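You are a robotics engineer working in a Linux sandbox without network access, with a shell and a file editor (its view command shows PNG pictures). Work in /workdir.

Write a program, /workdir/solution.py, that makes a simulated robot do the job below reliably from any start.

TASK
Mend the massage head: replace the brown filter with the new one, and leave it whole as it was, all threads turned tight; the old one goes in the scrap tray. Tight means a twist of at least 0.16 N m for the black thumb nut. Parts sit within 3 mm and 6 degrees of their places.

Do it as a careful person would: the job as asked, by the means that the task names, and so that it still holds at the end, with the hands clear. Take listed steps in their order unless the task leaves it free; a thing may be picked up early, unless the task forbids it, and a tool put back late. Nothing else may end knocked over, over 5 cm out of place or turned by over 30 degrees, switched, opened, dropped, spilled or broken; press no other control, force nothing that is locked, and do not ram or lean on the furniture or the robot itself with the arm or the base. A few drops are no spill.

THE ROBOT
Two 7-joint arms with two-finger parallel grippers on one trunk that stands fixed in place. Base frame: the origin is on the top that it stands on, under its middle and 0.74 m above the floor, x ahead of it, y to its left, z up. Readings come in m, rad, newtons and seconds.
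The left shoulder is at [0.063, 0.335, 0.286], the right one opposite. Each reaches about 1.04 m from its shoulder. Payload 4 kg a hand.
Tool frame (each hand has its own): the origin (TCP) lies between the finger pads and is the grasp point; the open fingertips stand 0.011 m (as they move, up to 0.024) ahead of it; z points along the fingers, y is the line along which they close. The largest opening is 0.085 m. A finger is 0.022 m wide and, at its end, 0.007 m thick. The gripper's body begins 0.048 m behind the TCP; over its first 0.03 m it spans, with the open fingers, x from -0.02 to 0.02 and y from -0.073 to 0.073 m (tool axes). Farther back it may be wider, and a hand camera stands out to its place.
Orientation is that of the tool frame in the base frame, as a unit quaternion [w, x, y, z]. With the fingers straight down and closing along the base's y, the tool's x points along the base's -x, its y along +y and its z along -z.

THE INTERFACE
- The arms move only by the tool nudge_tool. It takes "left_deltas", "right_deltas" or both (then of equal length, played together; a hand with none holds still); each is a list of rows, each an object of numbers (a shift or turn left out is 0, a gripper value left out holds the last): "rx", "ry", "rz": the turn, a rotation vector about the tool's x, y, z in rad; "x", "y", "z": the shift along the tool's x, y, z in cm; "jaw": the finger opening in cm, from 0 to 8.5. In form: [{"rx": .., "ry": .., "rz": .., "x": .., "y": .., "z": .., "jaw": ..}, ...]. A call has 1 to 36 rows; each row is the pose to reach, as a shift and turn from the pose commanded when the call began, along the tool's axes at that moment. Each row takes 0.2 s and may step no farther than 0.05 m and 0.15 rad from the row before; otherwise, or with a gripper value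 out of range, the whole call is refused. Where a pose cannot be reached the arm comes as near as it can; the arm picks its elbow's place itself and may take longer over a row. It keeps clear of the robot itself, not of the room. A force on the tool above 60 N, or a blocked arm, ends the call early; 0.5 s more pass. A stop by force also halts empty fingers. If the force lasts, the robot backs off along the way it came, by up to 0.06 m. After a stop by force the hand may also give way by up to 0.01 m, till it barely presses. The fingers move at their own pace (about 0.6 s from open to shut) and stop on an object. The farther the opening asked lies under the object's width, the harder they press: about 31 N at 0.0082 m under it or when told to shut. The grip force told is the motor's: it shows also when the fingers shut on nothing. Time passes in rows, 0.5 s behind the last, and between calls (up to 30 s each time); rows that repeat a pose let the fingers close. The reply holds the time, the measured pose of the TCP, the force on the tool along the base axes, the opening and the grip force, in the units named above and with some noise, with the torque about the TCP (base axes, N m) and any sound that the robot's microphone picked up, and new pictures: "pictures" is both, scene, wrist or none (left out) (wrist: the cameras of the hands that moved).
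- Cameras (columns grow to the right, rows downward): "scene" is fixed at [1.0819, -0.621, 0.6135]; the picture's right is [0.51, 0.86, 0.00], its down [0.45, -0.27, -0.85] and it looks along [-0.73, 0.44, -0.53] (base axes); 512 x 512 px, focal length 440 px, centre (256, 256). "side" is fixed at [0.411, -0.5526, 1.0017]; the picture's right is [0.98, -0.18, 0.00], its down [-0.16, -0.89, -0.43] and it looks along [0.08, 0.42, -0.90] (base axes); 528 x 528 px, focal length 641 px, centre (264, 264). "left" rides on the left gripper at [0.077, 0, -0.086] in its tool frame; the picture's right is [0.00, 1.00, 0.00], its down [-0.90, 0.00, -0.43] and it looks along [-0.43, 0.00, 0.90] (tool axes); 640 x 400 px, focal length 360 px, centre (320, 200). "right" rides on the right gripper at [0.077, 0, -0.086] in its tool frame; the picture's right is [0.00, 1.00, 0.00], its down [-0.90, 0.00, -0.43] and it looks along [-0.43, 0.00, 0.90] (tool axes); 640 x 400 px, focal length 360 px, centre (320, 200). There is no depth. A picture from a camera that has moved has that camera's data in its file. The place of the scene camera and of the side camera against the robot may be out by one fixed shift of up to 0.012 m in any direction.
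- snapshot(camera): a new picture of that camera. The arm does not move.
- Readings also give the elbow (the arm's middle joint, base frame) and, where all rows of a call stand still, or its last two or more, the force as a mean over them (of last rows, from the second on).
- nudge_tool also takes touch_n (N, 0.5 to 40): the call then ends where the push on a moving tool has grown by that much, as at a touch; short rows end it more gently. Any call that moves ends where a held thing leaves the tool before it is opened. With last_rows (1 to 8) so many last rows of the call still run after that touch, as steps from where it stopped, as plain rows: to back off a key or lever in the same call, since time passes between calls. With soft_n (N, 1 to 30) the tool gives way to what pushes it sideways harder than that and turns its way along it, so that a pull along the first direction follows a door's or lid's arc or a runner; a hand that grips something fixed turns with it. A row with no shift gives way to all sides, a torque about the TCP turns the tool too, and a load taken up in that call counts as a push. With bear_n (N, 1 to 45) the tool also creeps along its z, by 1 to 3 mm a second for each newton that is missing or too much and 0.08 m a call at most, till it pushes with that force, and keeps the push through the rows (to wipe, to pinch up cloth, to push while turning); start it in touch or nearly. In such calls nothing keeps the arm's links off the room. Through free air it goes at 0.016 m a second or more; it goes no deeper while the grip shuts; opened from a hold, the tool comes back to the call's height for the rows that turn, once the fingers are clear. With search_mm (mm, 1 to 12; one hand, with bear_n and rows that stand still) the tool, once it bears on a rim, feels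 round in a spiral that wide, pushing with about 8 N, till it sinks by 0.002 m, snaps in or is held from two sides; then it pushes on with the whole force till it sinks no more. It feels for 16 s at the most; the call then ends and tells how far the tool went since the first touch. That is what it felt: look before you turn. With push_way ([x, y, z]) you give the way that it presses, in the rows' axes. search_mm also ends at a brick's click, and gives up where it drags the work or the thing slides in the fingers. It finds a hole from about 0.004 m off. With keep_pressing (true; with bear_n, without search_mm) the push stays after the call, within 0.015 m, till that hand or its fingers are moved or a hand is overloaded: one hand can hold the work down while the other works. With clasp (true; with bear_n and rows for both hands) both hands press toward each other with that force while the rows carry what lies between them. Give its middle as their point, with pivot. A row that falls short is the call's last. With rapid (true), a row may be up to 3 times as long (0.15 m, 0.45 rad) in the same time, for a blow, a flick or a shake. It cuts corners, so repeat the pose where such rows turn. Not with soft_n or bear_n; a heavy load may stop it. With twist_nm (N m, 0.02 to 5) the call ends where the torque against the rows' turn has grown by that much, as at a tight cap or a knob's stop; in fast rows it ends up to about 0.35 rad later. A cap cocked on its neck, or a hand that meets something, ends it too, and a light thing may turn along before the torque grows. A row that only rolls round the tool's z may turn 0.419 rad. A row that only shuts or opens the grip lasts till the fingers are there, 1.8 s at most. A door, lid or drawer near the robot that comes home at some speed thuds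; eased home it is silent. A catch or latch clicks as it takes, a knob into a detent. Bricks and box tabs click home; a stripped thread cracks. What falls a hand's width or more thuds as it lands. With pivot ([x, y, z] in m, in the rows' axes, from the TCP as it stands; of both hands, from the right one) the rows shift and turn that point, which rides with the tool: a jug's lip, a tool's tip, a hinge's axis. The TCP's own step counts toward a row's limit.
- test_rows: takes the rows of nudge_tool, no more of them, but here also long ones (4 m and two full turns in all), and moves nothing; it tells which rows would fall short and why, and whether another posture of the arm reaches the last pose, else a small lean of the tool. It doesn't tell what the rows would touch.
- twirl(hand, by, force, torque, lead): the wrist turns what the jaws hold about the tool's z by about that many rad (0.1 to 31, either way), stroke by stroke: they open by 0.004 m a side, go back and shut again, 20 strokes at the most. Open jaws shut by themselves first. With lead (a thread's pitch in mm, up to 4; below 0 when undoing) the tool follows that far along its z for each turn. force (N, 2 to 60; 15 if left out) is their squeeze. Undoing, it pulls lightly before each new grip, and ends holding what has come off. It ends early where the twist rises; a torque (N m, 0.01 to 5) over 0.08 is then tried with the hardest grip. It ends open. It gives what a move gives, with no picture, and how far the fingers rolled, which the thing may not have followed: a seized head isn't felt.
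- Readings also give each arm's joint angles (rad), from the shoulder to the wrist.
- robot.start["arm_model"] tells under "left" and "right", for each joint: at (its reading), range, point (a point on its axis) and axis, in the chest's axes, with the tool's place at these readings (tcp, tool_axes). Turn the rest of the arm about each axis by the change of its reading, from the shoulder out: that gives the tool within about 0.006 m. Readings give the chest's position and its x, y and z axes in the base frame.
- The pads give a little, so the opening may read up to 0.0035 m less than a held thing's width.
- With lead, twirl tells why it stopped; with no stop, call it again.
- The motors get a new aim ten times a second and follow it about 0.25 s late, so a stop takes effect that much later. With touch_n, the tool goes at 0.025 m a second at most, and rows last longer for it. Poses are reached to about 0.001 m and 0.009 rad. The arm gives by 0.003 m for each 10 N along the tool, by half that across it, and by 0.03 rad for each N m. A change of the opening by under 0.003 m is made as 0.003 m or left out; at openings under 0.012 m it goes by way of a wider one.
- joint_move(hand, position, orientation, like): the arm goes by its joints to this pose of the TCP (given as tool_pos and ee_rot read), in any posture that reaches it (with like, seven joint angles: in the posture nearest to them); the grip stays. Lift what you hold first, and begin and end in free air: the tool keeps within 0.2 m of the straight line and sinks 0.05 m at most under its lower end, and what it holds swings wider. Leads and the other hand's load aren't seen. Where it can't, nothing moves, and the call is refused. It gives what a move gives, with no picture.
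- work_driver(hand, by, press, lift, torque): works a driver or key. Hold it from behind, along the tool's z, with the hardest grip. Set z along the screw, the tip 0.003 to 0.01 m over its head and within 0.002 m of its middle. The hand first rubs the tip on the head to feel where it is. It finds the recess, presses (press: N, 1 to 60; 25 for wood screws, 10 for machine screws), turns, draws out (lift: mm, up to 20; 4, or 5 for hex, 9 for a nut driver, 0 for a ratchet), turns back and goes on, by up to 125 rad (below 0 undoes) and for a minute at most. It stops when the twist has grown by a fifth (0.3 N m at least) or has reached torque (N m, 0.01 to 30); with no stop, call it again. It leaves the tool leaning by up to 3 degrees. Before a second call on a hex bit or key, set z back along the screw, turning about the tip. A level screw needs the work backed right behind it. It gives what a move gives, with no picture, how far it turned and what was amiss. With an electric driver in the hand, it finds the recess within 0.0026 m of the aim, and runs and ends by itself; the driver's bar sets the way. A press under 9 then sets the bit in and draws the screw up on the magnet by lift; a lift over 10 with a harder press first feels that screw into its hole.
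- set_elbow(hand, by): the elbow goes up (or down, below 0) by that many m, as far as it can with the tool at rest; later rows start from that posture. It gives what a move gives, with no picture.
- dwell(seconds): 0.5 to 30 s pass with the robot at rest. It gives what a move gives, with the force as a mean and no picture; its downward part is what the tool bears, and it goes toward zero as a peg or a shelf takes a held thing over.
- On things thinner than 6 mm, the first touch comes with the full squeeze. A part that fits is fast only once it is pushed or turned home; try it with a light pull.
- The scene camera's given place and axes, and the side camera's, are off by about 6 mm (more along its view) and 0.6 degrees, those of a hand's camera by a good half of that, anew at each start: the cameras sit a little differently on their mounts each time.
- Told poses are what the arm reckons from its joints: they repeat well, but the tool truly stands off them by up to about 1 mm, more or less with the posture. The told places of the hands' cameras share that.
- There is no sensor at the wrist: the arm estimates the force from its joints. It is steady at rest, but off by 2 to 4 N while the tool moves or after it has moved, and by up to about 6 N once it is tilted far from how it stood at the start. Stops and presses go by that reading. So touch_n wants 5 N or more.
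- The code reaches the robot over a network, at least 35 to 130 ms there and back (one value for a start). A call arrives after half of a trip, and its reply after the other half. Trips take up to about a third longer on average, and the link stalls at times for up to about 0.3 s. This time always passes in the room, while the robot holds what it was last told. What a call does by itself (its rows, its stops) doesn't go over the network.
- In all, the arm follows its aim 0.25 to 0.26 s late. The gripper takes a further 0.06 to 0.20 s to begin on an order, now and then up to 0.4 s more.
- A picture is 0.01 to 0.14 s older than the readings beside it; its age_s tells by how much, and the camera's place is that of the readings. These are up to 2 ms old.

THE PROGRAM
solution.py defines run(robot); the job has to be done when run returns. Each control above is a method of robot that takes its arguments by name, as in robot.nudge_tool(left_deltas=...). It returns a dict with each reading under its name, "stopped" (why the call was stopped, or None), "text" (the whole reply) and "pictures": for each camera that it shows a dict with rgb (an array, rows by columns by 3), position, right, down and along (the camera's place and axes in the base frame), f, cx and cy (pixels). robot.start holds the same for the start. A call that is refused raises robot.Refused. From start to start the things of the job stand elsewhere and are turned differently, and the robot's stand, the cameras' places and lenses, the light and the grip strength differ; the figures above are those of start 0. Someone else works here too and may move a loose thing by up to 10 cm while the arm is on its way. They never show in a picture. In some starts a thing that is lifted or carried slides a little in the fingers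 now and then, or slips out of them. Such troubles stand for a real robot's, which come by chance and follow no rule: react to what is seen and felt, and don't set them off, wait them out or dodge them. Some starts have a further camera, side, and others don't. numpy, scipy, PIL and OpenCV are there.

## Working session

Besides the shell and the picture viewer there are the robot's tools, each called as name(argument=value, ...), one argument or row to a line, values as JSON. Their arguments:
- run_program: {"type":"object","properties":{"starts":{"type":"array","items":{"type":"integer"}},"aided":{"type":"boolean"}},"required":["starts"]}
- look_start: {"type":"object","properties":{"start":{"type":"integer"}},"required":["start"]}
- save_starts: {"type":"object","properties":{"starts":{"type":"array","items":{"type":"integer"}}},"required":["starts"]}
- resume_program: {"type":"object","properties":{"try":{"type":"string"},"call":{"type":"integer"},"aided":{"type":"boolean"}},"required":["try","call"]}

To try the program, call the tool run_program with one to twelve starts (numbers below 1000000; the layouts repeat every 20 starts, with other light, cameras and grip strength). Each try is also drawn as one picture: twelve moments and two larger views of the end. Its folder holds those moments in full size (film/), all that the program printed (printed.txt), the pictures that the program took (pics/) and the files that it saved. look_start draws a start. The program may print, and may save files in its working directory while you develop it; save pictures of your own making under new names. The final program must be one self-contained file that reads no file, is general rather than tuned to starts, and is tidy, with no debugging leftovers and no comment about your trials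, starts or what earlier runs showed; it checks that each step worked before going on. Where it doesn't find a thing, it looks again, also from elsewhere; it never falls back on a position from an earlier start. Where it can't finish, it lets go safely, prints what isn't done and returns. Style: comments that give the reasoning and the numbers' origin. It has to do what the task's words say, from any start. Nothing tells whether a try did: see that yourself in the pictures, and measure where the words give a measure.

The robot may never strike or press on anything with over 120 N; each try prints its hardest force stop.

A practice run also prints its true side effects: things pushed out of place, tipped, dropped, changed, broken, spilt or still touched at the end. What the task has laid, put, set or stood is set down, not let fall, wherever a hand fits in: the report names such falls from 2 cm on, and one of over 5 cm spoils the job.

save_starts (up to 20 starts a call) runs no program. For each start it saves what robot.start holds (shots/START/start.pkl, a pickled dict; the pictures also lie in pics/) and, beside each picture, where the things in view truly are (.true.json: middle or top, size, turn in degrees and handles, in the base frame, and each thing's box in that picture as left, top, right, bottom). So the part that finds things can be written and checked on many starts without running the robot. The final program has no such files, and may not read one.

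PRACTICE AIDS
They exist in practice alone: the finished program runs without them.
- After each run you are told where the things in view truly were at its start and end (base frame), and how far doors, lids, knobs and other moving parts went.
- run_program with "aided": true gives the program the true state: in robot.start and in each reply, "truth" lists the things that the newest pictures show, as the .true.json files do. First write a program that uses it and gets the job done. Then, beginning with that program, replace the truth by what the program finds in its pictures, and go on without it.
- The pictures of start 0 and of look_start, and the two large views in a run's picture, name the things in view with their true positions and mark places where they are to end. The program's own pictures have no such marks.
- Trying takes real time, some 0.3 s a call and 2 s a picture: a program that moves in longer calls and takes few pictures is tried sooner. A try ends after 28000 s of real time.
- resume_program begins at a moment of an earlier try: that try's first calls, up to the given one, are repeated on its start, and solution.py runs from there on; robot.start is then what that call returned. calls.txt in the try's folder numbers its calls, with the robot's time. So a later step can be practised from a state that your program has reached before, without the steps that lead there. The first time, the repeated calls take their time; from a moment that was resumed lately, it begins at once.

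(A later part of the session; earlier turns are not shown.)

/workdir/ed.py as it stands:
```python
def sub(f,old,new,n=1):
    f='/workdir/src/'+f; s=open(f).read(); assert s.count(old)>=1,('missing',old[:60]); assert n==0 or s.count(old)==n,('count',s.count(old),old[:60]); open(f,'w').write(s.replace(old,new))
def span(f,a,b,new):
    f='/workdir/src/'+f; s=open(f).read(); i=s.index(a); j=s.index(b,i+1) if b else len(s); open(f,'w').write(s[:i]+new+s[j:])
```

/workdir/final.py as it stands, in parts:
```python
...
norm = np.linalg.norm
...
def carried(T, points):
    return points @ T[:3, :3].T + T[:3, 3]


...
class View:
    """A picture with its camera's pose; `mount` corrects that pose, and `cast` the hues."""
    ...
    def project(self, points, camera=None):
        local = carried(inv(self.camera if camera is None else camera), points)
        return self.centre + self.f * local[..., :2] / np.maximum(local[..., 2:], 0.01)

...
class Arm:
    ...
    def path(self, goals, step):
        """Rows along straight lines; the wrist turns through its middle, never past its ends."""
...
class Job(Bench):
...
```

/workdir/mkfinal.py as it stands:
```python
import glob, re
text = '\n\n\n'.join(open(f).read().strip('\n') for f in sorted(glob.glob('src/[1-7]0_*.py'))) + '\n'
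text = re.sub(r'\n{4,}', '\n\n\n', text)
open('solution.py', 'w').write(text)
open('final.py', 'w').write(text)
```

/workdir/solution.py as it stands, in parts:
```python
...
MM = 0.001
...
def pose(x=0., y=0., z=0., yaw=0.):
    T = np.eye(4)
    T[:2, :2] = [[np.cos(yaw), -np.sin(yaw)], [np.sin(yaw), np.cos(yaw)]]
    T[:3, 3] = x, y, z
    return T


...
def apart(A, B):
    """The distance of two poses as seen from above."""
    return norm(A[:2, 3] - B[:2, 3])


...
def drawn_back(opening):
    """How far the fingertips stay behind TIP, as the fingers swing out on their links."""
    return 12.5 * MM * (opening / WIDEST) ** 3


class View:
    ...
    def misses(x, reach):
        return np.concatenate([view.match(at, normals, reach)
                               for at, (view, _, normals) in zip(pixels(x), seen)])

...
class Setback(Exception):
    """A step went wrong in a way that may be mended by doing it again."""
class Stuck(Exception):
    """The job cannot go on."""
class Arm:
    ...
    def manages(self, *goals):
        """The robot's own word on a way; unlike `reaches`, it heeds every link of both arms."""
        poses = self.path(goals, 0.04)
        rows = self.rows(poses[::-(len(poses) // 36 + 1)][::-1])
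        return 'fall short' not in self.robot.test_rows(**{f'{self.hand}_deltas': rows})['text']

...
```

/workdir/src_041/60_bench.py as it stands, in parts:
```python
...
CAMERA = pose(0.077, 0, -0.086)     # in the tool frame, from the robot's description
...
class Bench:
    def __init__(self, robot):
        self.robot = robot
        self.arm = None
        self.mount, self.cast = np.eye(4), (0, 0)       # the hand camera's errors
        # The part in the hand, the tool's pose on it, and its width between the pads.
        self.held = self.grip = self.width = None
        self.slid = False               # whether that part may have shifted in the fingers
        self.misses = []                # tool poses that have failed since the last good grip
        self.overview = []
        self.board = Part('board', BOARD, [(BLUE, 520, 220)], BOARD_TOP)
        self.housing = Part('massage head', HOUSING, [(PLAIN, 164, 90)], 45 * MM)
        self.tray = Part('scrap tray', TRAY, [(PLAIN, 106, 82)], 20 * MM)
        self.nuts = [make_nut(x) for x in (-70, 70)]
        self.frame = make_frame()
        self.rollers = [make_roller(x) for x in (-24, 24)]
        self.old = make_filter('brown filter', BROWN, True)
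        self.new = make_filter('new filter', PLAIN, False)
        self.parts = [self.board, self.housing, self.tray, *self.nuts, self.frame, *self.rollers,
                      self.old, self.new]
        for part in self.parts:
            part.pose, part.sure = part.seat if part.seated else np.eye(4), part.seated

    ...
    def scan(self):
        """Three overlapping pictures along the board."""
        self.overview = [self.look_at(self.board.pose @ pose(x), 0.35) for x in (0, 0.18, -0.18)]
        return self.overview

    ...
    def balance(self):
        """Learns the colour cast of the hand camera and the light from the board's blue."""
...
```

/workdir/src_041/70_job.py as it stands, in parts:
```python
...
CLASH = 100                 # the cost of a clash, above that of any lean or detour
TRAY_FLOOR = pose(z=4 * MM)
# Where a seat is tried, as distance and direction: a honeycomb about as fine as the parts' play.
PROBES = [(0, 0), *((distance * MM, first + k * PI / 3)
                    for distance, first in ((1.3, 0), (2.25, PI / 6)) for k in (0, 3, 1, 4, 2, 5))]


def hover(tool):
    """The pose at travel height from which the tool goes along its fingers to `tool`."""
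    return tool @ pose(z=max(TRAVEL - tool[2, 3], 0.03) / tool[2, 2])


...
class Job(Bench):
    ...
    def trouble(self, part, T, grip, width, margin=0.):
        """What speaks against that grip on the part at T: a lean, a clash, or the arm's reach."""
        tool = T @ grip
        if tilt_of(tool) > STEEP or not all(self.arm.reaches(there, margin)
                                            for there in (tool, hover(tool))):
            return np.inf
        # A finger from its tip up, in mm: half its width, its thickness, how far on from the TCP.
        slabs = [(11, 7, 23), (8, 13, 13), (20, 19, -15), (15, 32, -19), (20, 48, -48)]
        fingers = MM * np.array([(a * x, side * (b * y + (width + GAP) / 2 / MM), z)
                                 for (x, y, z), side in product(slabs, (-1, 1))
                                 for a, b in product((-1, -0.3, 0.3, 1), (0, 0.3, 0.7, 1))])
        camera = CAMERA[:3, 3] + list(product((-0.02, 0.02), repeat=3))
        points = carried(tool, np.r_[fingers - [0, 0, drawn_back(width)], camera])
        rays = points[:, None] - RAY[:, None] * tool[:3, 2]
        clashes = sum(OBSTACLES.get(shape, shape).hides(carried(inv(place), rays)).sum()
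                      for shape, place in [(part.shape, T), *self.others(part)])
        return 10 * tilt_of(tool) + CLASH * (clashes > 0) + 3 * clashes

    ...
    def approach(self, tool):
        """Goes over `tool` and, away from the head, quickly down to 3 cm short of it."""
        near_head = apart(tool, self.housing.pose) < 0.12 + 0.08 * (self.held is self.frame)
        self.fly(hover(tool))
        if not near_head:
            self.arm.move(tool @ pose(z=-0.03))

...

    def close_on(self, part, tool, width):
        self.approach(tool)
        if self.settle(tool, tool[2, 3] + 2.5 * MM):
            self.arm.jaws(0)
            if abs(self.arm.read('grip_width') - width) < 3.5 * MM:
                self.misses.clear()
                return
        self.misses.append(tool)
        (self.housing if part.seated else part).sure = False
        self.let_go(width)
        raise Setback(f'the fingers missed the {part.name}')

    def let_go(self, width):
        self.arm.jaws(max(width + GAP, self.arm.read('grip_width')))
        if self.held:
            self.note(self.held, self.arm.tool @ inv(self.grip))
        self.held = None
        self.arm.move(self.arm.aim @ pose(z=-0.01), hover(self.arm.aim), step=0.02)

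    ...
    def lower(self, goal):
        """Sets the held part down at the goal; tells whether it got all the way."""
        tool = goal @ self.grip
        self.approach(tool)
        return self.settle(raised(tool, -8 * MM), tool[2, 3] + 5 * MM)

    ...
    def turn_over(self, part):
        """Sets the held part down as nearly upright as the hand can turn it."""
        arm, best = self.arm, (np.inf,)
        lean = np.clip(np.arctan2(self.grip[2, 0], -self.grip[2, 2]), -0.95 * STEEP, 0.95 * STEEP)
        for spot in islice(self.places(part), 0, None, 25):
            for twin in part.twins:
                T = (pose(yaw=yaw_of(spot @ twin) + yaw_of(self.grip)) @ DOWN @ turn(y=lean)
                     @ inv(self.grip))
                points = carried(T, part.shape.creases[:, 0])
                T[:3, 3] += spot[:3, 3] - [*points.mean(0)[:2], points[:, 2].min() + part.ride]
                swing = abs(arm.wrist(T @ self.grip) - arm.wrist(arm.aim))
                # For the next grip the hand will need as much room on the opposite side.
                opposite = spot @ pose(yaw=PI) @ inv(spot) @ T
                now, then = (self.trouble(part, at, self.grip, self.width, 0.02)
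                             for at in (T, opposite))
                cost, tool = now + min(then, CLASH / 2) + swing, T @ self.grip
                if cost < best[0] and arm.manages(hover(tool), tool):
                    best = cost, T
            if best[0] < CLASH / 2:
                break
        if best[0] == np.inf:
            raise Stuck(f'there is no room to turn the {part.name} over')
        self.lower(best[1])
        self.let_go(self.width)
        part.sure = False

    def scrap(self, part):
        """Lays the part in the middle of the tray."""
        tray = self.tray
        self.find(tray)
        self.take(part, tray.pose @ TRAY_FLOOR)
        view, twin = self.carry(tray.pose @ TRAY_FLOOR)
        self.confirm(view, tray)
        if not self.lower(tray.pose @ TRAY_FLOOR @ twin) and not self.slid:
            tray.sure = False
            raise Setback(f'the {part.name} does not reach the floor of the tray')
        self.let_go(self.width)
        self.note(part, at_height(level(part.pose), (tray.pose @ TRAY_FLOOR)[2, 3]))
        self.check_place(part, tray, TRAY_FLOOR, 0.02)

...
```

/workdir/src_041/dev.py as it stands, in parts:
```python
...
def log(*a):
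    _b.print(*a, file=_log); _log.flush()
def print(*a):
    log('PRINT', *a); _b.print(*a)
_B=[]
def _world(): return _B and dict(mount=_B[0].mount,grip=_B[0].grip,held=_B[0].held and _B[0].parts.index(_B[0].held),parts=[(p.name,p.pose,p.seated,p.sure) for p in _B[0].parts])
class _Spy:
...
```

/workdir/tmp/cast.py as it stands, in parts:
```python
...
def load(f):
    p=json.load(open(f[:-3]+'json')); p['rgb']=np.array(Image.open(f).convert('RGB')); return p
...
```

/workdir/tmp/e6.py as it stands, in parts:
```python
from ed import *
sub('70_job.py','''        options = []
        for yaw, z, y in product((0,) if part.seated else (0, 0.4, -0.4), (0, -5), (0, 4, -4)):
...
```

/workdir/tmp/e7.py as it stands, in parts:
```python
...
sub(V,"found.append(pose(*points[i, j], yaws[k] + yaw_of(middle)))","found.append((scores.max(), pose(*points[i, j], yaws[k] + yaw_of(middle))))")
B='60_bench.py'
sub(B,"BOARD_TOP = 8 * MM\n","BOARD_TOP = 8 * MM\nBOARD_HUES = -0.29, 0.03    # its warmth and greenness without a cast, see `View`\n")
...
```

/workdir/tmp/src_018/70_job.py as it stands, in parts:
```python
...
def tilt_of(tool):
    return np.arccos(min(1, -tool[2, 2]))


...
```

View /workdir/runs/046_start456/film.png

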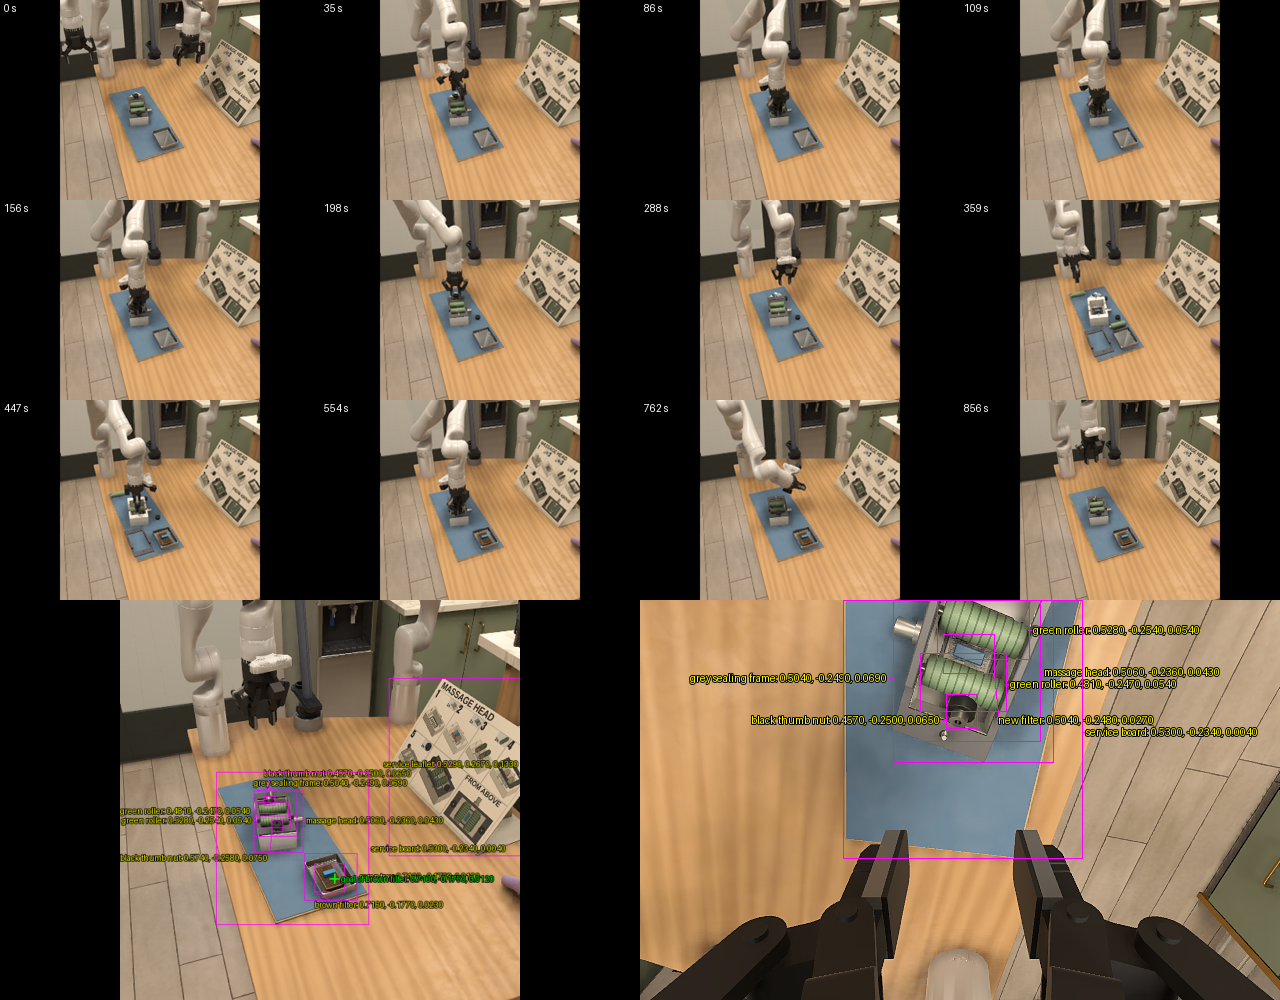

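```bash
cd /workdir && for r in 046_start491 046_start411 046_start431 024_start91; do grep -E "^(2[3-8]) .*nudge" runs/$r/log.txt | sed -E 's/ w .* J/ J/' | cut -c1-150; echo; done; ./py - <<'EOF'
from PIL import Image
fs=['10_762s','11_856s','06_288s','04_156s']
ims=[Image.open(f'runs/046_start456/film/{f}.png') for f in fs]; print(ims[0].size)
W=Image.new('RGB',(1280,480))
for k,i in enumerate(ims):
    s=i.width/200; W.paste(i.crop((int(45*s),0,int(125*s),int(120*s))).resize((320,480),Image.LANCZOS),(320*k,0))
W.save('tmp/a.png')
EOF
```

```text
23 71.9 nudge 3 p [0.3113, -0.2532, 0.1344] F [-0.3, 0.5, 0.1] Mz -0.05 J [0.55, 0.18, 0.29, 2.34, -0.09, 0.62, -2.51]
24 74.7 nudge 11 6 p [0.3114, -0.2536, 0.0944] F [-0.1, 0.7, 1.0] Mz 0.0 J [0.5, 0.3, 0.26, 2.4, -0.17, 0.45, -2.43]
25 75.8 nudge 1 p [0.3109, -0.2536, 0.0943] F [-1.7, 1.5, 2.0] Mz -0.06 J [0.5, 0.3, 0.26, 2.4, -0.17, 0.45, -2.42]
26 77.1 nudge 9 p [0.3115, -0.2534, 0.0925] F [1.4, -0.1, 0.1] Mz -0.06 J [0.47, 0.31, 0.23, 2.4, -0.17, 0.45, -2.36] stopped in row 4 (right hand): t
27 78.1 nudge 1 p [0.3112, -0.2533, 0.0945] F [0.1, -0.5, 0.6] Mz -0.09 J [0.49, 0.3, 0.24, 2.4, -0.16, 0.45, -2.38]
28 79.9 nudge 5 p [0.3109, -0.2533, 0.1369] F [0.3, -0.6, -1.0] Mz -0.23 J [0.54, 0.18, 0.29, 2.34, -0.08, 0.63, -2.46]

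23 59.6 nudge 3 p [0.3118, -0.2533, 0.135] F [1.0, 0.6, 0.1] Mz -0.2 J [0.57, 0.18, 0.32, 2.34, -0.1, 0.62, -2.49]
24 62.4 nudge 11 6 p [0.3107, -0.253, 0.0942] F [1.4, -0.7, 2.1] Mz -0.06 J [0.52, 0.3, 0.27, 2.4, -0.18, 0.45, -2.41]
25 63.5 nudge 1 p [0.3116, -0.2531, 0.0944] F [1.5, -1.4, 0.7] Mz -0.05 J [0.52, 0.3, 0.28, 2.4, -0.18, 0.45, -2.41]
26 65.9 nudge 9 p [0.3115, -0.2531, 0.0945] F [-0.2, -0.1, 1.3] Mz 0.03 J [0.39, 0.3, 0.12, 2.4, -0.08, 0.45, -1.93]
27 66.9 nudge 1 p [0.3115, -0.2531, 0.0945] F [0.9, 0.6, 0.8] Mz 0.04 J [0.39, 0.3, 0.12, 2.4, -0.08, 0.45, -1.93]
28 67.7 nudge 1 p [0.3116, -0.2529, 0.1017] F [-1.0, 0.6, -1.1] Mz -0.12 J [0.39, 0.28, 0.12, 2.38, -0.07, 0.48, -1.93]

23 61.4 nudge 3 p [0.3109, -0.254, 0.1351] F [2.2, 1.5, -0.6] Mz 0.05 J [0.55, 0.18, 0.29, 2.34, -0.09, 0.63, -2.5]
24 64.2 nudge 11 6 p [0.3108, -0.2534, 0.0945] F [0.7, -0.7, -0.8] Mz 0.02 J [0.5, 0.3, 0.26, 2.4, -0.18, 0.46, -2.42]
25 65.2 nudge 1 p [0.3107, -0.2534, 0.0946] F [0.0, -0.4, 1.2] Mz 0.1 J [0.5, 0.3, 0.26, 2.4, -0.18, 0.46, -2.42]
26 67.6 nudge 9 p [0.3108, -0.2534, 0.0946] F [1.1, -1.3, -0.2] Mz 0.1 J [0.37, 0.3, 0.1, 2.39, -0.07, 0.45, -1.94]
27 68.7 nudge 1 p [0.3108, -0.2534, 0.0946] F [1.1, -1.4, -0.3] Mz 0.08 J [0.37, 0.3, 0.1, 2.39, -0.07, 0.45, -1.94]
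28 69.5 nudge 1 p [0.3102, -0.2536, 0.1014] F [-0.5, -1.6, -1.4] Mz 0.07 J [0.38, 0.28, 0.11, 2.38, -0.07, 0.48, -1.94]

23 61.3 nudge 1 p [0.3111, -0.2529, 0.0942] F [-1.0, 0.7, 3.2] Mz 0.19 J [0.51, 0.3, 0.26, 2.4, -0.17, 0.45, -2.42]
24 62.6 nudge 9 9 p [0.3108, -0.2525, 0.0922] F [1.0, 0.9, 0.1] Mz 0.04 J [0.48, 0.31, 0.24, 2.4, -0.17, 0.45, -2.34] stopped in row 4 (right hand): t
25 63.6 nudge 1 p [0.3108, -0.2522, 0.0944] F [-0.7, 0.4, 0.1] Mz 0.06 J [0.5, 0.3, 0.25, 2.4, -0.16, 0.45, -2.36]
26 64.3 nudge 1 p [0.3109, -0.2531, 0.1009] F [-0.9, 0.7, -0.7] Mz -0.01 J [0.51, 0.28, 0.26, 2.39, -0.14, 0.48, -2.37]
27 66.5 nudge 4 p [0.311, -0.2533, 0.0948] F [-2.5, 0.8, 1.4] Mz 0.09 J [0.51, 0.3, 0.27, 2.4, -0.18, 0.45, -2.41]
28 71.5 nudge 22 p [0.3126, -0.2529, 0.0961] F [0.2, 1.8, 4.0] Mz 0.01 J [-0.56, 0.62, -1.19, 2.36, 0.92, 0.74, 1.6]

(640, 400)
```

View /workdir/tmp/a.png

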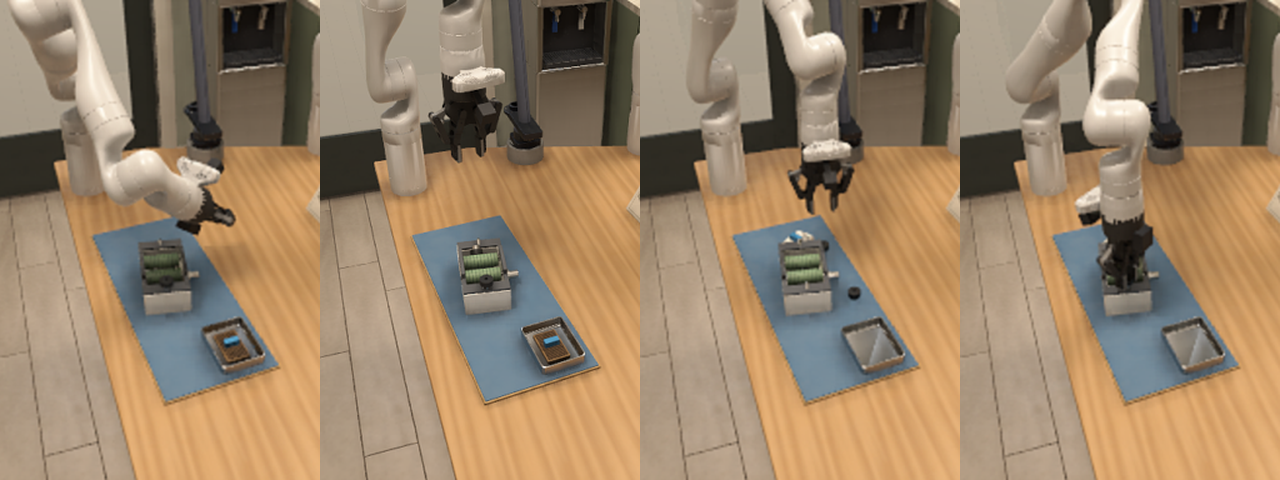

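```bash
cd /workdir && cat > tmp/hand.py <<'EOF'
import sys,glob,pickle,numpy as np,cv2
import final as S
from PIL import Image
C=[]
for d in glob.glob('shots/*'):
    st=pickle.load(open(d+'/start.pkl','rb'))
    class Rb: start=st
    for h in S.REST:
        T=S.Arm(Rb,h).tool
        for c in('scene','side'):
            p=st['pictures'][c]; mid=S.carried(T,np.array([0,0,-.08])); w=mid-np.array(p['position']); dist=S.norm(w); w/=dist
            ax=np.array([p[k] for k in('right','down','along')])@w
            if ax[2]>0 and (abs(ax[:2]/ax[2])*p['f']<p['cx']-70).all(): C.append((abs(w@T[:3,1])-.3*dist,d,h,c,T))
C.sort(key=lambda c:-c[0]); out=[];used=set()
for s,d,h,c,T in C:
    if (int(d[6:])%20) in used: continue
    used.add(int(d[6:])%20)
    v=S.View(pickle.load(open(d+'/start.pkl','rb'))['pictures'][c]); m=v.project(S.carried(T,np.array([0,0,-.07]))); K=420/(v.f*.26/S.norm(v.camera[:3,3]-T[:3,3]))
    im=cv2.warpAffine(np.uint8(255*(v.rgb/255)**.7),np.array([[K,0,210-K*m[0]],[0,K,210-K*m[1]]]),(420,420),flags=cv2.INTER_CUBIC)
    for x in range(-100,101,25):
        for z in range(-150,1,25):
            q=(v.project(S.carried(T,np.array([x,0,z])*.001))-m)*K+210
            cv2.circle(im,tuple(int(round(a)) for a in q),2,(255,0,0) if x>0 else (0,200,255) if x<0 else (0,255,0),-1)
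    out.append(im); print(d,h,c,round(s,2))
    if len(out)==3: break
Image.fromarray(np.hstack(out)).save('tmp/a.png')
EOF
./py tmp/hand.py
```

```text
shots/485 left scene 0.78
shots/435 left scene 0.72
shots/464 left scene 0.71
```

View /workdir/tmp/a.png

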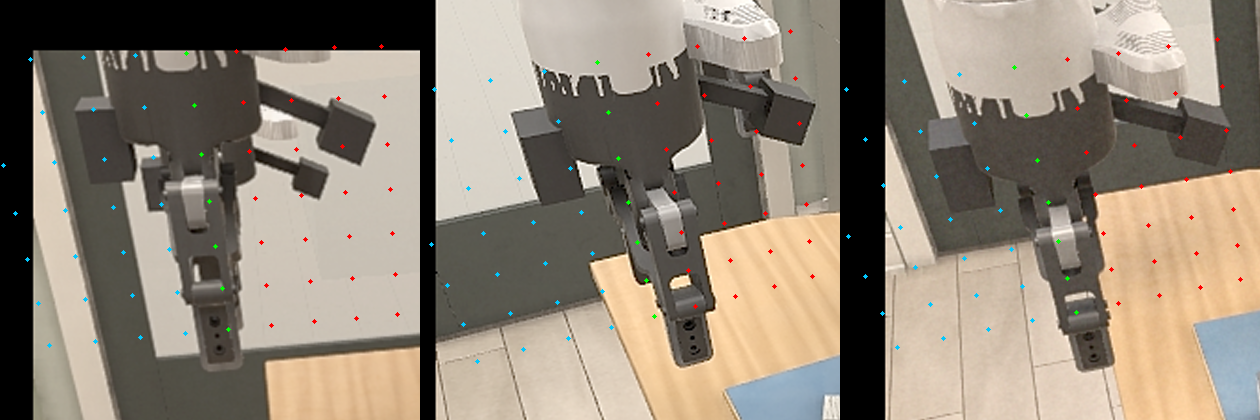

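```bash
cd /workdir && cat > tmp/e8.py <<'EOF'
from ed import *
J='70_job.py'
sub(J,"TRAY_FLOOR = pose(z=4 * MM)\n","""TRAY_FLOOR = pose(z=4 * MM)
# Corners of the hand behind its fingers, measured in side views: the camera, the bar behind it,
# the round body, and a block on the far side.
HAND = MM * np.array([(x, side * y, z) for side in (-1, 1) for x, y, z in (
    (97, 20, -66), (60, 20, -66), (75, 50, -120), (35, 30, -75), (-35, 30, -60), (-65, 20, -60))])
""")
sub(J,"        camera = CAMERA[:3, 3] + list(product((-0.02, 0.02), repeat=3))\n","")
sub(J,"drawn_back(width)], camera])","drawn_back(width)], HAND])")
sub(J,'''        """Goes over `tool` and, away from the head, quickly down to 3 cm short of it."""''','''        """Goes over `tool` and, if upright and away from the head, on to 3 cm short of it."""''')
sub(J,"        if not near_head:\n","        if tilt_of(tool) < 0.1 and not near_head:\n")
sub(J,"    def close_on(self, part, tool, width):\n","    def close_on(self, part, tool, width):\n        self.tried.append(tool)\n")
sub(J,"        self.misses.append(tool)\n","")
sub(J,"self.misses","self.tried",0)
sub('60_bench.py',"self.misses = []                # tool poses that have failed since the last good grip","self.tried = []                 # tool poses tried since the last success, not to be repeated")
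span(J,"                cost, tool = now + min(then","    def scrap",'''                tool = T @ self.grip
                repeats = sum(apart(tool, miss) < 0.06 for miss in self.tried)
                cost = now + min(then, CLASH / 2) + swing + CLASH * repeats
                if cost < best[0] and arm.manages(hover(tool), tool):
                    best = cost, T, tool
            if best[0] < CLASH / 2:
                break
        if best[0] == np.inf:
            raise Stuck(f'there is no room to turn the {part.name} over')
        _, T, tool = best
        self.tried.append(tool)
        # Gripped askew, it may touch down a little early; from that height it takes no harm.
        if not self.lower(T) and not self.slid and arm.tool[2, 3] > tool[2, 3] + 0.015:
            raise Setback(f'something is in the way of turning the {part.name} over')
        self.tried.clear()
        self.let_go(self.width)
        part.sure = False

''')
EOF
./py tmp/e8.py && python3 mkfinal.py && awk 'length>100' solution.py; cat src/inject.py; cat src/force.py | head -40; cat tmp/mk.py | head -30
```

```text
        self.tried = []                 # tool poses tried since the last success, not to be repeated

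def _inject():
    play=Arm.play; lift=Job.lift; S=dict(n=None,done=set(),rng=None)
    def l(self,part,*a):
        if S['rng'] is None: S['rng']=np.random.default_rng(int(abs(self.mount[0,3])*1e7)+_SEED)
        key=self.parts.index(part),part.seated
        S['n']=None
        if key[0] in _DROPS and key not in S['done'] and key!=(8,False) and (part.seated or self.new.seated or part is self.new):
            S['done'].add(key); S['n']=S['rng'].integers(4,44)
        return lift(self,part,*a)
    def p(self,poses,openings=None,**o):
        J=_B[0]
        if J.held and S['n'] is not None and not openings:
            if S['n']<len(poses)+3:
                k=int(np.clip(S['n'],1,len(poses))); S['n']=None
                play(self,poses[:k],{max(0,k-2):J.width+.008}); play(self,[self.aim]*3)
                log('PRINT injected drop',J.held.name,_P(inv(J.housing.pose)@self.tool@inv(J.grip)))
                self.jaws(0); return 'injected'
            S['n']-=len(poses)+3
        return play(self,poses,openings,**o)
    Arm.play=p; Job.lift=l
    ins=Job.insert
    def i(self,goal):
        a=S['rng'].uniform(0,2*PI); e=_OFF*MM*np.array([np.cos(a),np.sin(a)])*(self.held not in S['done']); S['done'].add(self.held)
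        n=self.robot.n; r=ins(self,goal@pose(*e)); log('PRINT offset',self.held.name,(e/MM).round(1),'calls',self.robot.n-n,r); return r
    Job.insert=i
    globals()['print']=lambda *a:log('PRINT',*a)
    if _SHORT: steps=Job.steps; Job.steps=lambda self:steps(self)[:-3]
_inject()

def _force():
    """dev: the first pick of each parked roller uses the end hold or an off-centre one"""
    bg=Job.best_grip; done=set()
    def f(self,part,goal):
        if part in self.rollers and not part.seated and part not in done and apart(part.pose,part.spot)<.01 and not (_KEEP(self)):
            done.add(part); holds=part.holds; part.holds=(holds[3 if len(done)==1 else 1],)
            try: r=bg(self,part,goal); log('PRINT forced',r[1],_P(r[0]),self.way_in(part,*r)[0]); return r
            finally: part.holds=holds
        return bg(self,part,goal)
    Job.best_grip=f
_KEEP=lambda J: abs(J.housing.pose[0,3]-.301)<.004 and abs(J.housing.pose[1,3]+.115)<.006
_force()
from vt import *
import re
ls=open('runs/037_start129/log.txt').read().split('\n'); k=0
for l in ls:
    if l.startswith('>> seat roller'): k+=1
    m=re.match(r'(\d+) snap',l)
    if m and k==2: break
w=L(f'runs/037_start129/c{int(m[1]):03d}.pkl')['world']
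W=dict(mount=w['mount'].tolist(),parts=[(n,T.round(6).tolist(),bool(a),bool(b)) for n,T,a,b in w['parts']])
for n,T,a,b in w['parts']: print(n,P(T),a,b,file=sys.stderr)
print('_W=',repr(W))
print('''
def _choose(self):
    self.arm=Arm(self.robot,'left'); self.mount=np.array(_W['mount'])
    for p,(n,T,a,b) in zip(self.parts,_W['parts']):
        p.pose,p.seated,p.sure=np.array(T),a,b
        if p.holds and not a and p is not self.old: p.spot=p.pose
    self.rollers[1].sure=False; self.scan()
Job.choose_arm=_choose
_st=Job.steps; Job.steps=lambda self:_st(self)[9:10]
''')
```

```bash
cd /workdir && ./py - <<'EOF'
from ed import *
sub('60_bench.py',"# tool poses tried since the last success, not to be repeated","# tool poses tried in vain, so that the next try differs")
sub('dev.py',"dict(mount=_B[0].mount,","dict(mount=_B[0].mount,cast=_B[0].cast,")
EOF
python3 mkfinal.py; cat src/cyc.py
cat > tmp/mk2.py <<'EOF'
import sys,pickle,numpy as np
f,hand,first=sys.argv[1],sys.argv[2],int(sys.argv[3])
w=pickle.load(open(f,'rb'))['world']
print('_W=',repr(dict(mount=w['mount'].tolist(),parts=[(n,T.round(6).tolist(),bool(a),bool(b)) for n,T,a,b in w['parts']])))
print(f'''
def _choose(self):
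    self.arm=Arm(self.robot,{hand!r}); self.mount=np.array(_W['mount'])
    for p,(n,T,a,b) in zip(self.parts,_W['parts']):
        p.pose,p.seated,p.sure=np.array(T),a,b
        if p.holds and not a and p is not self.old: p.spot=p.pose
    for p,s in zip((self.frame,*self.rollers,*self.nuts),_SPOTS): p.spot=pose(*np.array(s[:3])*MM,np.radians(s[3]))
    self.balance(); self.scan()
Job.choose_arm=_choose
_st=Job.steps; Job.steps=lambda self:_st(self)[{first}:]
''')
import re,os
print('_SPOTS=',[[float(x) for x in re.findall(r'-?[\d.]+',l)] for l in open(os.path.dirname(f)+'/log.txt') if l.startswith('<< spot')][:5])
EOF
(cat final.py src/dev.py; ./py tmp/mk2.py runs/046_start456/c299.pkl right 12) > solution.py; tail -2 solution.py
```

```text
def _cyc():
    def tr(self,nut):
        t=self.arm.reply['truth']; h=[x for x in t if 'massage' in x['name'] and 'centre' in x][0]
        n=min((x for x in t if 'nut' in x['name'] and 'centre' in x),key=lambda x:norm(nut.pose[:2,3]-x['centre'][:2]))
        return np.r_[np.array(h['centre'][:2])*1000,h['yaw'],n['yaw']-h['yaw']]
    def cycles(self):
        rng=np.random.default_rng(1)
        for nut in self.nuts:
            for k in range(12):
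                self.grip_nut(nut,-STROKE/2+rng.uniform(0,.5)*(k>0))
                a=tr(self,nut); mode=k%2; arm=self.arm
                st=self.wrench(-0.6,0.08) if mode else arm.play(arm.rolled(arm.aim@pose(yaw=-0.6),0.08))
                b=tr(self,nut); tw=self.twist_let_go()
                log('CYC',k,mode,a[3],*(b-a).round(),round(tw,2),st)
                self.regrip_nut(nut,-STROKE/2+1.5,0)
                for _ in range(3):
                    d=np.radians((tr(self,nut)[3]+90)%360-90)
                    if d>0.02: self.wrench(d,0.08)
                self.twist_let_go(); self.let_go(KNOB)
    Job.steps=lambda self:[('p',self.survey),('c',cycles,self)]
_cyc()

_SPOTS= [[689.2, -290.8, 8.0, -176.0, 0.0], [625.3, -178.9, 22.0, -176.0, 0.0], [317.8, -312.5, 22.0, -176.0, 0.0], [572.0, -162.6, 8.0, -176.0, 0.0], [404.7, -178.2, 8.0, -176.0, 0.0]]
```

resume_program(
  try="046_start456",
  call=297,
  aided=true,
)

```text
start 456: the program ran to its end; ended at 925 s after 116 calls; force stops 0; side effects: none; picture: runs/047_start456/film.png
truly, at the start (base frame, m): massage head middle [0.51, -0.235, 0.043], turned -9.0 degrees; new filter middle [0.358, -0.228, 0.019], turned -52.0 degrees; green roller middle [0.485, -0.244, 0.055], turned -9.0 degrees; green roller middle [0.532, -0.252, 0.055], turned -9.0 degrees; grey sealing frame middle [0.508, -0.248, 0.069], turned -9.0 degrees; black thumb nut middle [0.439, -0.237, 0.075], turned -9.0 degrees; black thumb nut middle [0.577, -0.259, 0.075], turned -9.0 degrees; brown filter middle [0.508, -0.248, 0.027], turned -9.0 degrees; scrap tray top [0.717, -0.175, 0.012], turned 4.0 degrees; service leaflet middle [0.529, 0.267, 0.133], turned 6.0 degrees; service board middle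 [0.53, -0.234, 0.004], turned 4.0 degrees; scrap tray middle [0.717, -0.175, 0.019], turned 4.0 degrees
truly, at the end (base frame, m): massage head middle [0.51, -0.235, 0.043], turned -9.0 degrees; new filter middle [0.507, -0.247, 0.027], turned 171.0 degrees; green roller middle [0.484, -0.244, 0.054], turned -9.0 degrees; green roller middle [0.532, -0.253, 0.054], turned -9.0 degrees; grey sealing frame middle [0.508, -0.249, 0.069], turned -9.0 degrees; black thumb nut middle [0.439, -0.236, 0.075], turned -4.0 degrees; black thumb nut middle [0.577, -0.259, 0.075], turned 129.0 degrees; brown filter middle [0.717, -0.177, 0.023], turned -176.0 degrees; scrap tray top [0.717, -0.175, 0.012], turned 4.0 degrees; service board middle [0.531, -0.234, 0.004], turned 4.0 degrees; scrap tray middle [0.717, -0.175, 0.019], turned 4.0 degrees; service leaflet middle [0.529, 0.267, 0.133], turned 6.0 degrees
Setback: the thumb nut needs another grip.
Done: the new filter is in, both nuts are tight and the old filter is in the tray.
```

```bash
cd /workdir && cp final.py solution.py; ./ll runs/047_start456 14 116 105 | grep -v -E "test_rows|>> take|>> seat|>> twist|FIT massage|>> recog|>> screw" | awk 'NR<200' | sed -E 's/ Mz [-0-9.]+//' | head -150
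```

```text
15 695.4 9 p [0.4127 -0.1572 0.1344] F [-0.8 -1.7 -3.1] w 0.0381 0.0 j7 0.1
 FIT thumb nut [324.4 -220.8 28.1 125.9 0.2] 0.89 moved [-0.1 -0.5 -0 -0 0.]
17 696.6 3 p [0.4126 -0.1572 0.1344] F [-0.7 -1.7 -3.0] w 0.0381 0.1 j7 0.1
18 704.4 36 6 p [0.3312 -0.2148 0.0348] F [0.8 -1.4 -2.6] w 0.0381 0.0 j7 0.09
19 705.5 1 p [0.3312 -0.2147 0.035] F [0.8 -1.2 -2.2] w 0.0262 33.4 j7 0.09
20 706.5 2 p [0.3314 -0.2148 0.0411] F [-1.2 -2.2 -3.7] w 0.0262 34.2 j7 0.09
21 707.6 3 p [0.3311 -0.2149 0.055] F [0.1 -0.8 -4.4] w 0.0262 33.9 j7 0.09
22 709.0 4 p [0.3317 -0.2151 0.1352] F [-0.4 -1.4 -4.3] w 0.0262 33.9 j7 0.1
>> park thumb nut
>> carry
>> turn_over thumb nut
>> lower
30 714.4 21 p [0.3766 -0.4085 0.1334] F [-1.2 0.1 0.5] w 0.0262 34.1 j7 2.27
31 722.2 36 6 p [0.3689 -0.3038 0.0361] F [-2.3 -0.5 -1.2] w 0.0262 33.7 j7 2.26
32 723.4 6 6 p [0.3679 -0.2988 0.032] F [-2.3 0.1 0.1] w 0.0262 33.4 j7 2.26 stopped in row 4 (r
<< lower True
33 724.4 1 p [0.3692 -0.2991 0.0319] F [-2.1 -0.3 -1.8] w 0.0384 0.1 j7 2.26
34 726.7 9 p [0.3771 -0.4182 0.1352] F [-2.3 1.2 -1.9] w 0.0384 0.0 j7 2.25
PRINT Setback: the thumb nut needs another grip.
35 730.3 12 p [0.344 -0.2496 0.2224] F [-0.5 -1.4 -1.9] w 0.0851 0.0 j7 1.67
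>> detect thumb nut
 FIT thumb nut [544.2 -195.4 4.6 10 0.] 0.15 moved [14.2 -9 -3.4 0 0.]
 FIT thumb nut [362.9 -276.4 5.4 -0 0.] 0.5 moved [-0.8 7.6 -2.6 -0 0.]
<< detect [362.9 -276.4 8 -0 0.]
>> examine thumb nut
37 732.1 5 p [0.3633 -0.2738 0.1352] F [0.4 -1.0 0.4] w 0.0851 0.1 j7 1.2
39 735.6 14 p [0.367 -0.2755 0.1353] F [0.4 -0.2 -2.0] w 0.0851 0.1 j7 -0.13
 FIT thumb nut [363.5 -276.5 8 -0 0.] 0.62 moved [0.6 -0.2 0 -0 0.]
 FIT thumb nut [365.8 -278.3 8 -0 0.] 0.41 moved [2.9 -2 0 -0 0.]
<< recognise 0.92 [364.3 -290.9 21.6 92.9 89.]
<< examine True [364.3 -290.9 21.6 92.9 89.] -0.02
41 742.9 18 p [0.3591 -0.1612 0.1353] F [0.3 -0.3 -2.9] w 0.0381 0.1 j7 0.21
 FIT thumb nut [364.2 -290.1 21.6 92.9 89.] 0.99 moved [0 -0.1 0.7 -0 0.]
43 744.1 3 p [0.3591 -0.1613 0.1354] F [0.3 -0.4 -2.9] w 0.0381 0.1 j7 0.21
44 751.9 36 6 p [0.363 -0.2599 0.036] F [2.0 1.2 -1.6] w 0.0381 0.0 j7 0.05
45 752.8 1 p [0.3631 -0.2597 0.0362] F [2.2 1.3 -1.3] w 0.0269 33.8 j7 0.05
46 753.8 2 p [0.3635 -0.26 0.0422] F [3.0 0.9 -4.7] w 0.0269 33.4 j7 0.06
47 754.9 3 p [0.3634 -0.26 0.0561] F [0.9 1.2 -3.8] w 0.0269 33.3 j7 0.09
48 756.7 6 p [0.3638 -0.2602 0.161] F [1.9 0.3 -4.2] w 0.0269 33.8 j7 0.28
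>> park thumb nut
>> carry
49 763.8 32 p [0.3416 -0.0831 0.1348] F [0.8 -0.6 -2.2] w 0.0269 34.0 j7 -2.33
 FIT thumb nut [349.6 -95.9 104.6 123.9 0.5] 0.94 moved [-0.1 0.3 0.1 -0 0.]
 FIT thumb nut [350 -96.4 103.1 123.9 3.] 0.98 moved [-0.7 0.2 -1.4 -0 3.3]
<< slid False
>> lower
51 765.4 3 p [0.3414 -0.0831 0.1348] F [-0.4 -0.4 -1.3] w 0.0269 34.1 j7 -2.34
52 773.0 36 6 p [0.392 -0.1592 0.0391] F [0.4 0.9 -0.3] w 0.0269 33.3 j7 -2.4 stopped in row 36 
<< lower True
53 774.0 1 p [0.3924 -0.1587 0.0391] F [0.3 0.4 -1.3] w 0.0381 0.1 j7 -2.4
54 776.1 8 p [0.3373 -0.0762 0.1358] F [2.3 -0.7 -1.8] w 0.0381 0.1 j7 -2.33
 FIT thumb nut [400.8 -171.4 8 123.8 0.] 0.98 moved [-0 -0.4 0 0 0.]
56 780.2 16 p [0.4015 -0.1711 0.1346] F [-0.5 0.9 0.3] w 0.0381 0.0 j7 -0.54
 FIT thumb nut [400.9 -170.9 8 123.8 0.] 0.97 moved [0.4 -0.3 0 0 0.]
58 781.5 3 p [0.4016 -0.1707 0.1345] F [-0.7 -0.8 -0.4] w 0.0381 0.0 j7 -0.54
59 782.5 2 p [0.4007 -0.1702 0.0674] F [-0.9 -0.3 0.1] w 0.0381 0.1 j7 -0.6
60 784.6 8 6 p [0.4013 -0.1704 0.0371] F [-0.1 -0.6 1.3] w 0.0381 0.0 j7 -0.62
61 785.8 1 p [0.4013 -0.1703 0.0371] F [-0.2 -0.3 1.8] w 0.0262 33.5 j7 -0.62
62 786.7 2 p [0.4011 -0.1706 0.043] F [-0.2 -1.1 -1.4] w 0.0262 33.1 j7 -0.62
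63 787.9 3 p [0.4014 -0.1708 0.0575] F [-0.8 0.2 -2.3] w 0.0262 33.8 j7 -0.6
64 789.2 4 p [0.4011 -0.1704 0.1349] F [-0.4 0.5 -2.5] w 0.0262 33.7 j7 -0.53
>> carry
65 791.0 6 p [0.4402 -0.2365 0.1347] F [-0.6 0.2 -0.5] w 0.0262 34.1 j7 -0.52
 FIT thumb nut [439.9 -236.4 105.6 110.9 0.4] 0.99 moved [-0.1 -0 0 0 0.]
 FIT thumb nut [440.1 -236.4 105.3 110.9 2.1] 0.99 moved [-0.3 -0.3 -0.3 0 2.2]
<< slid False
>> insert
67 793.0 3 p [0.4392 -0.2362 0.1346] F [-0.9 -0.3 -2.1] w 0.0262 34.1 j7 -0.52
68 794.9 7 6 p [0.4395 -0.2365 0.1099] F [-1.1 0.4 0.6] w 0.0262 33.7 j7 -0.53
69 796.4 5 6 p [0.4392 -0.2365 0.0998] F [-2.0 0.8 2.8] w 0.0262 34.3 j7 -0.54 stopped in row 5 (r
<< insert True
70 797.3 1 p [0.4392 -0.2365 0.0998] F [-2.4 0.8 2.1] w 0.0381 0.0 j7 -0.54
71 798.4 3 p [0.439 -0.2364 0.1357] F [-0.1 -0.4 -1.4] w 0.0381 0.0 j7 -0.52
 FIT thumb nut [438.6 -236.8 71 110.6 0.] 0.98 moved [0.1 -0.5 0 0 0.]
73 804.3 24 p [0.4382 -0.2364 0.1346] F [1.7 -1.2 -1.1] w 0.0381 0.2 j7 1.94
 FIT thumb nut [438.7 -236.5 71 110.7 0.] 0.89 moved [0 -0 0 -0 0.]
75 806.0 3 p [0.4382 -0.2365 0.1347] F [1.6 -1.1 -1.1] w 0.0381 0.1 j7 1.94
76 808.4 9 6 p [0.4379 -0.2365 0.1004] F [-1.0 1.2 0.1] w 0.0381 0.0 j7 1.88
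77 809.5 1 p [0.438 -0.2363 0.1005] F [-0.8 2.1 0.9] w 0.0256 34.2 j7 1.88
78 811.5 4 p [0.4381 -0.2361 0.1006] F [-2.0 -1.4 0.2] w 0.0256 19.3 j7 1.88
79 816.4 22 p [0.4381 -0.2369 0.0999] F [0.0 0.2 -2.4] w 0.0256 19.7 j7 -2.25
80 822.8 24 p [0.4385 -0.2364 0.1002] F [-1.4 1.2 -1.9] w 0.0269 19.7 j7 1.89
81 827.7 22 p [0.4387 -0.2362 0.0993] F [0.6 -0.3 -1.2] w 0.0269 19.9 j7 -2.25
82 834.1 24 p [0.4385 -0.2365 0.0995] F [-3.2 -0.8 -1.9] w 0.0269 18.9 j7 1.88
83 839.0 22 p [0.4385 -0.2364 0.0985] F [-0.6 -1.3 0.2] w 0.0269 19.4 j7 -2.24
84 845.4 24 p [0.438 -0.2365 0.0983] F [-2.0 1.1 -0.3] w 0.0256 19.8 j7 1.88
85 850.3 22 p [0.438 -0.237 0.0973] F [-1.3 -0.2 -1.2] w 0.0256 19.3 j7 -2.24
86 856.7 24 p [0.4385 -0.2369 0.097] F [0.2 -0.2 -1.7] w 0.0269 19.7 j7 1.87
87 861.6 22 p [0.4386 -0.2363 0.0961] F [-0.1 -0.3 -0.8] w 0.0269 19.5 j7 -2.24
88 867.8 24 p [0.4383 -0.2367 0.0966] F [-1.1 -0.6 -0.9] w 0.0269 20.2 j7 1.87
89 872.9 22 p [0.4383 -0.2366 0.0957] F [-1.0 0.5 0.8] w 0.0269 19.0 j7 -2.24
90 878.6 21 p [0.4383 -0.2365 0.0951] F [-1.7 -0.1 -0.6] w 0.0269 33.6 j7 1.13
91 887.6 36 9 0.24 p [0.4384 -0.2367 0.094] F [-2.2 -0.4 11.5] w 0.0269 33.9 j7 -1.49
92 888.9 1 p [0.4385 -0.2367 0.094] F [0.6 0.6 -0.8] w 0.0384 0.1 j7 -1.49
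93 889.7 1 p [0.4381 -0.2365 0.0966] F [-0.5 0.2 0.0] w 0.0384 0.0 j7 -1.49
<< twist_let_go -0.009999999999999995
94 894.4 17 p [0.4384 -0.2365 0.0942] F [0.8 0.1 -1.8] w 0.0259 34.0 j7 1.17
95 901.9 36 9 0.24 p [0.4385 -0.2367 0.0936] F [0.9 0.2 0.9] w 0.0259 34.0 j7 -1.24 stopped in r
96 903.2 4 9 p [0.4385 -0.2367 0.0935] F [-2.1 0.3 8.2] w 0.0259 33.5 j7 -1.31
97 905.0 1 p [0.4384 -0.2367 0.0936] F [0.2 0.6 -0.9] w 0.0378 0.0 j7 -1.31
98 905.8 1 p [0.4384 -0.2365 0.0962] F [-0.7 -0.4 -2.0] w 0.0378 0.0 j7 -1.31
<< twist_let_go 0.33999999999999997
99 907.8 4 p [0.4387 -0.2369 0.0945] F [-2.7 -1.1 1.9] w 0.0259 33.8 j7 -1.3
100 909.1 4 9 p [0.4387 -0.2368 0.0943] F [-3.7 -1.6 10.3] w 0.0259 33.7 j7 -1.37
101 910.9 1 p [0.4388 -0.2367 0.0943] F [0.2 -0.3 -0.3] w 0.0381 0.1 j7 -1.37
102 911.6 1 p [0.4381 -0.2366 0.098] F [-0.8 0.3 -2.3] w 0.0381 0.0 j7 -1.38
<< twist_let_go 0.5800000000000001
103 912.4 1 p [0.4382 -0.2366 0.0977] F [-0.8 0.3 -2.4] w 0.0381 0.1 j7 -1.38
104 913.5 3 p [0.4386 -0.2365 0.1348] F [-1.0 -0.6 -2.7] w 0.0381 0.1 j7 -1.42
 FIT thumb nut [438.8 -236.5 65 170.6 0.] 0.93 moved [-0.6 -0.4 0 0 0.]
>> inspect
106 917.4 10 p [0.7165 -0.1771 0.1346] F [-2.6 0.7 -1.6] w 0.0851 0.1 j7 -1.48
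 FIT scrap tray [716.6 -175.6 8 4.3 0.] 0.93 moved [0.3 -0 0 -0 0.]
 FIT brown filter [716.5 -176.8 12 4.3 0.] 0.96 moved [0.2 0 0 0.1 0.]
109 919.9 8 p [0.5085 -0.2508 0.1639] F [0.1 -0.1 -0.1] w 0.0851 0.1 j7 -1.41
 FIT frame [507.3 -249 60 170.7 0.] 0.91 moved [0.3 0.2 0 -0.1 0.]
 FIT roller [531.2 -252.6 54.5 170.8 0.] 0.89 moved [-0.1 0.6 0 0.1 0.]
 FIT roller [483.1 -244.3 54.5 170.8 0.] 0.76 moved [-0.1 0.5 0 0.2 0.]
 FIT roller [483.1 -244.4 54.5 170.8 0.] 0.75 moved [0 0.1 0 0 0.]
 FIT roller [483.1 -244.4 54.5 170.8 0.] 0.76 moved [0 0.1 0 0 0.]
 FIT thumb nut [576.2 -259.1 65 170.7 0.] 0.9 moved [0.4 -0 0 -0 0.]
 FIT thumb nut [438.3 -236.8 65 170.6 0.] 0.85 moved [0.4 0.3 0 -0 0.]
PRINT Done: the new filter is in both nuts are tight and the old filter is in the tray.
>> withdraw
116 925.3 4 p [0.5085 -0.2514 0.3004] F [-0.7 1.1 -0.1] w 0.0851 0.0 j7 -1.47
cpu 13.809274699 wall 405.2160050868988
```

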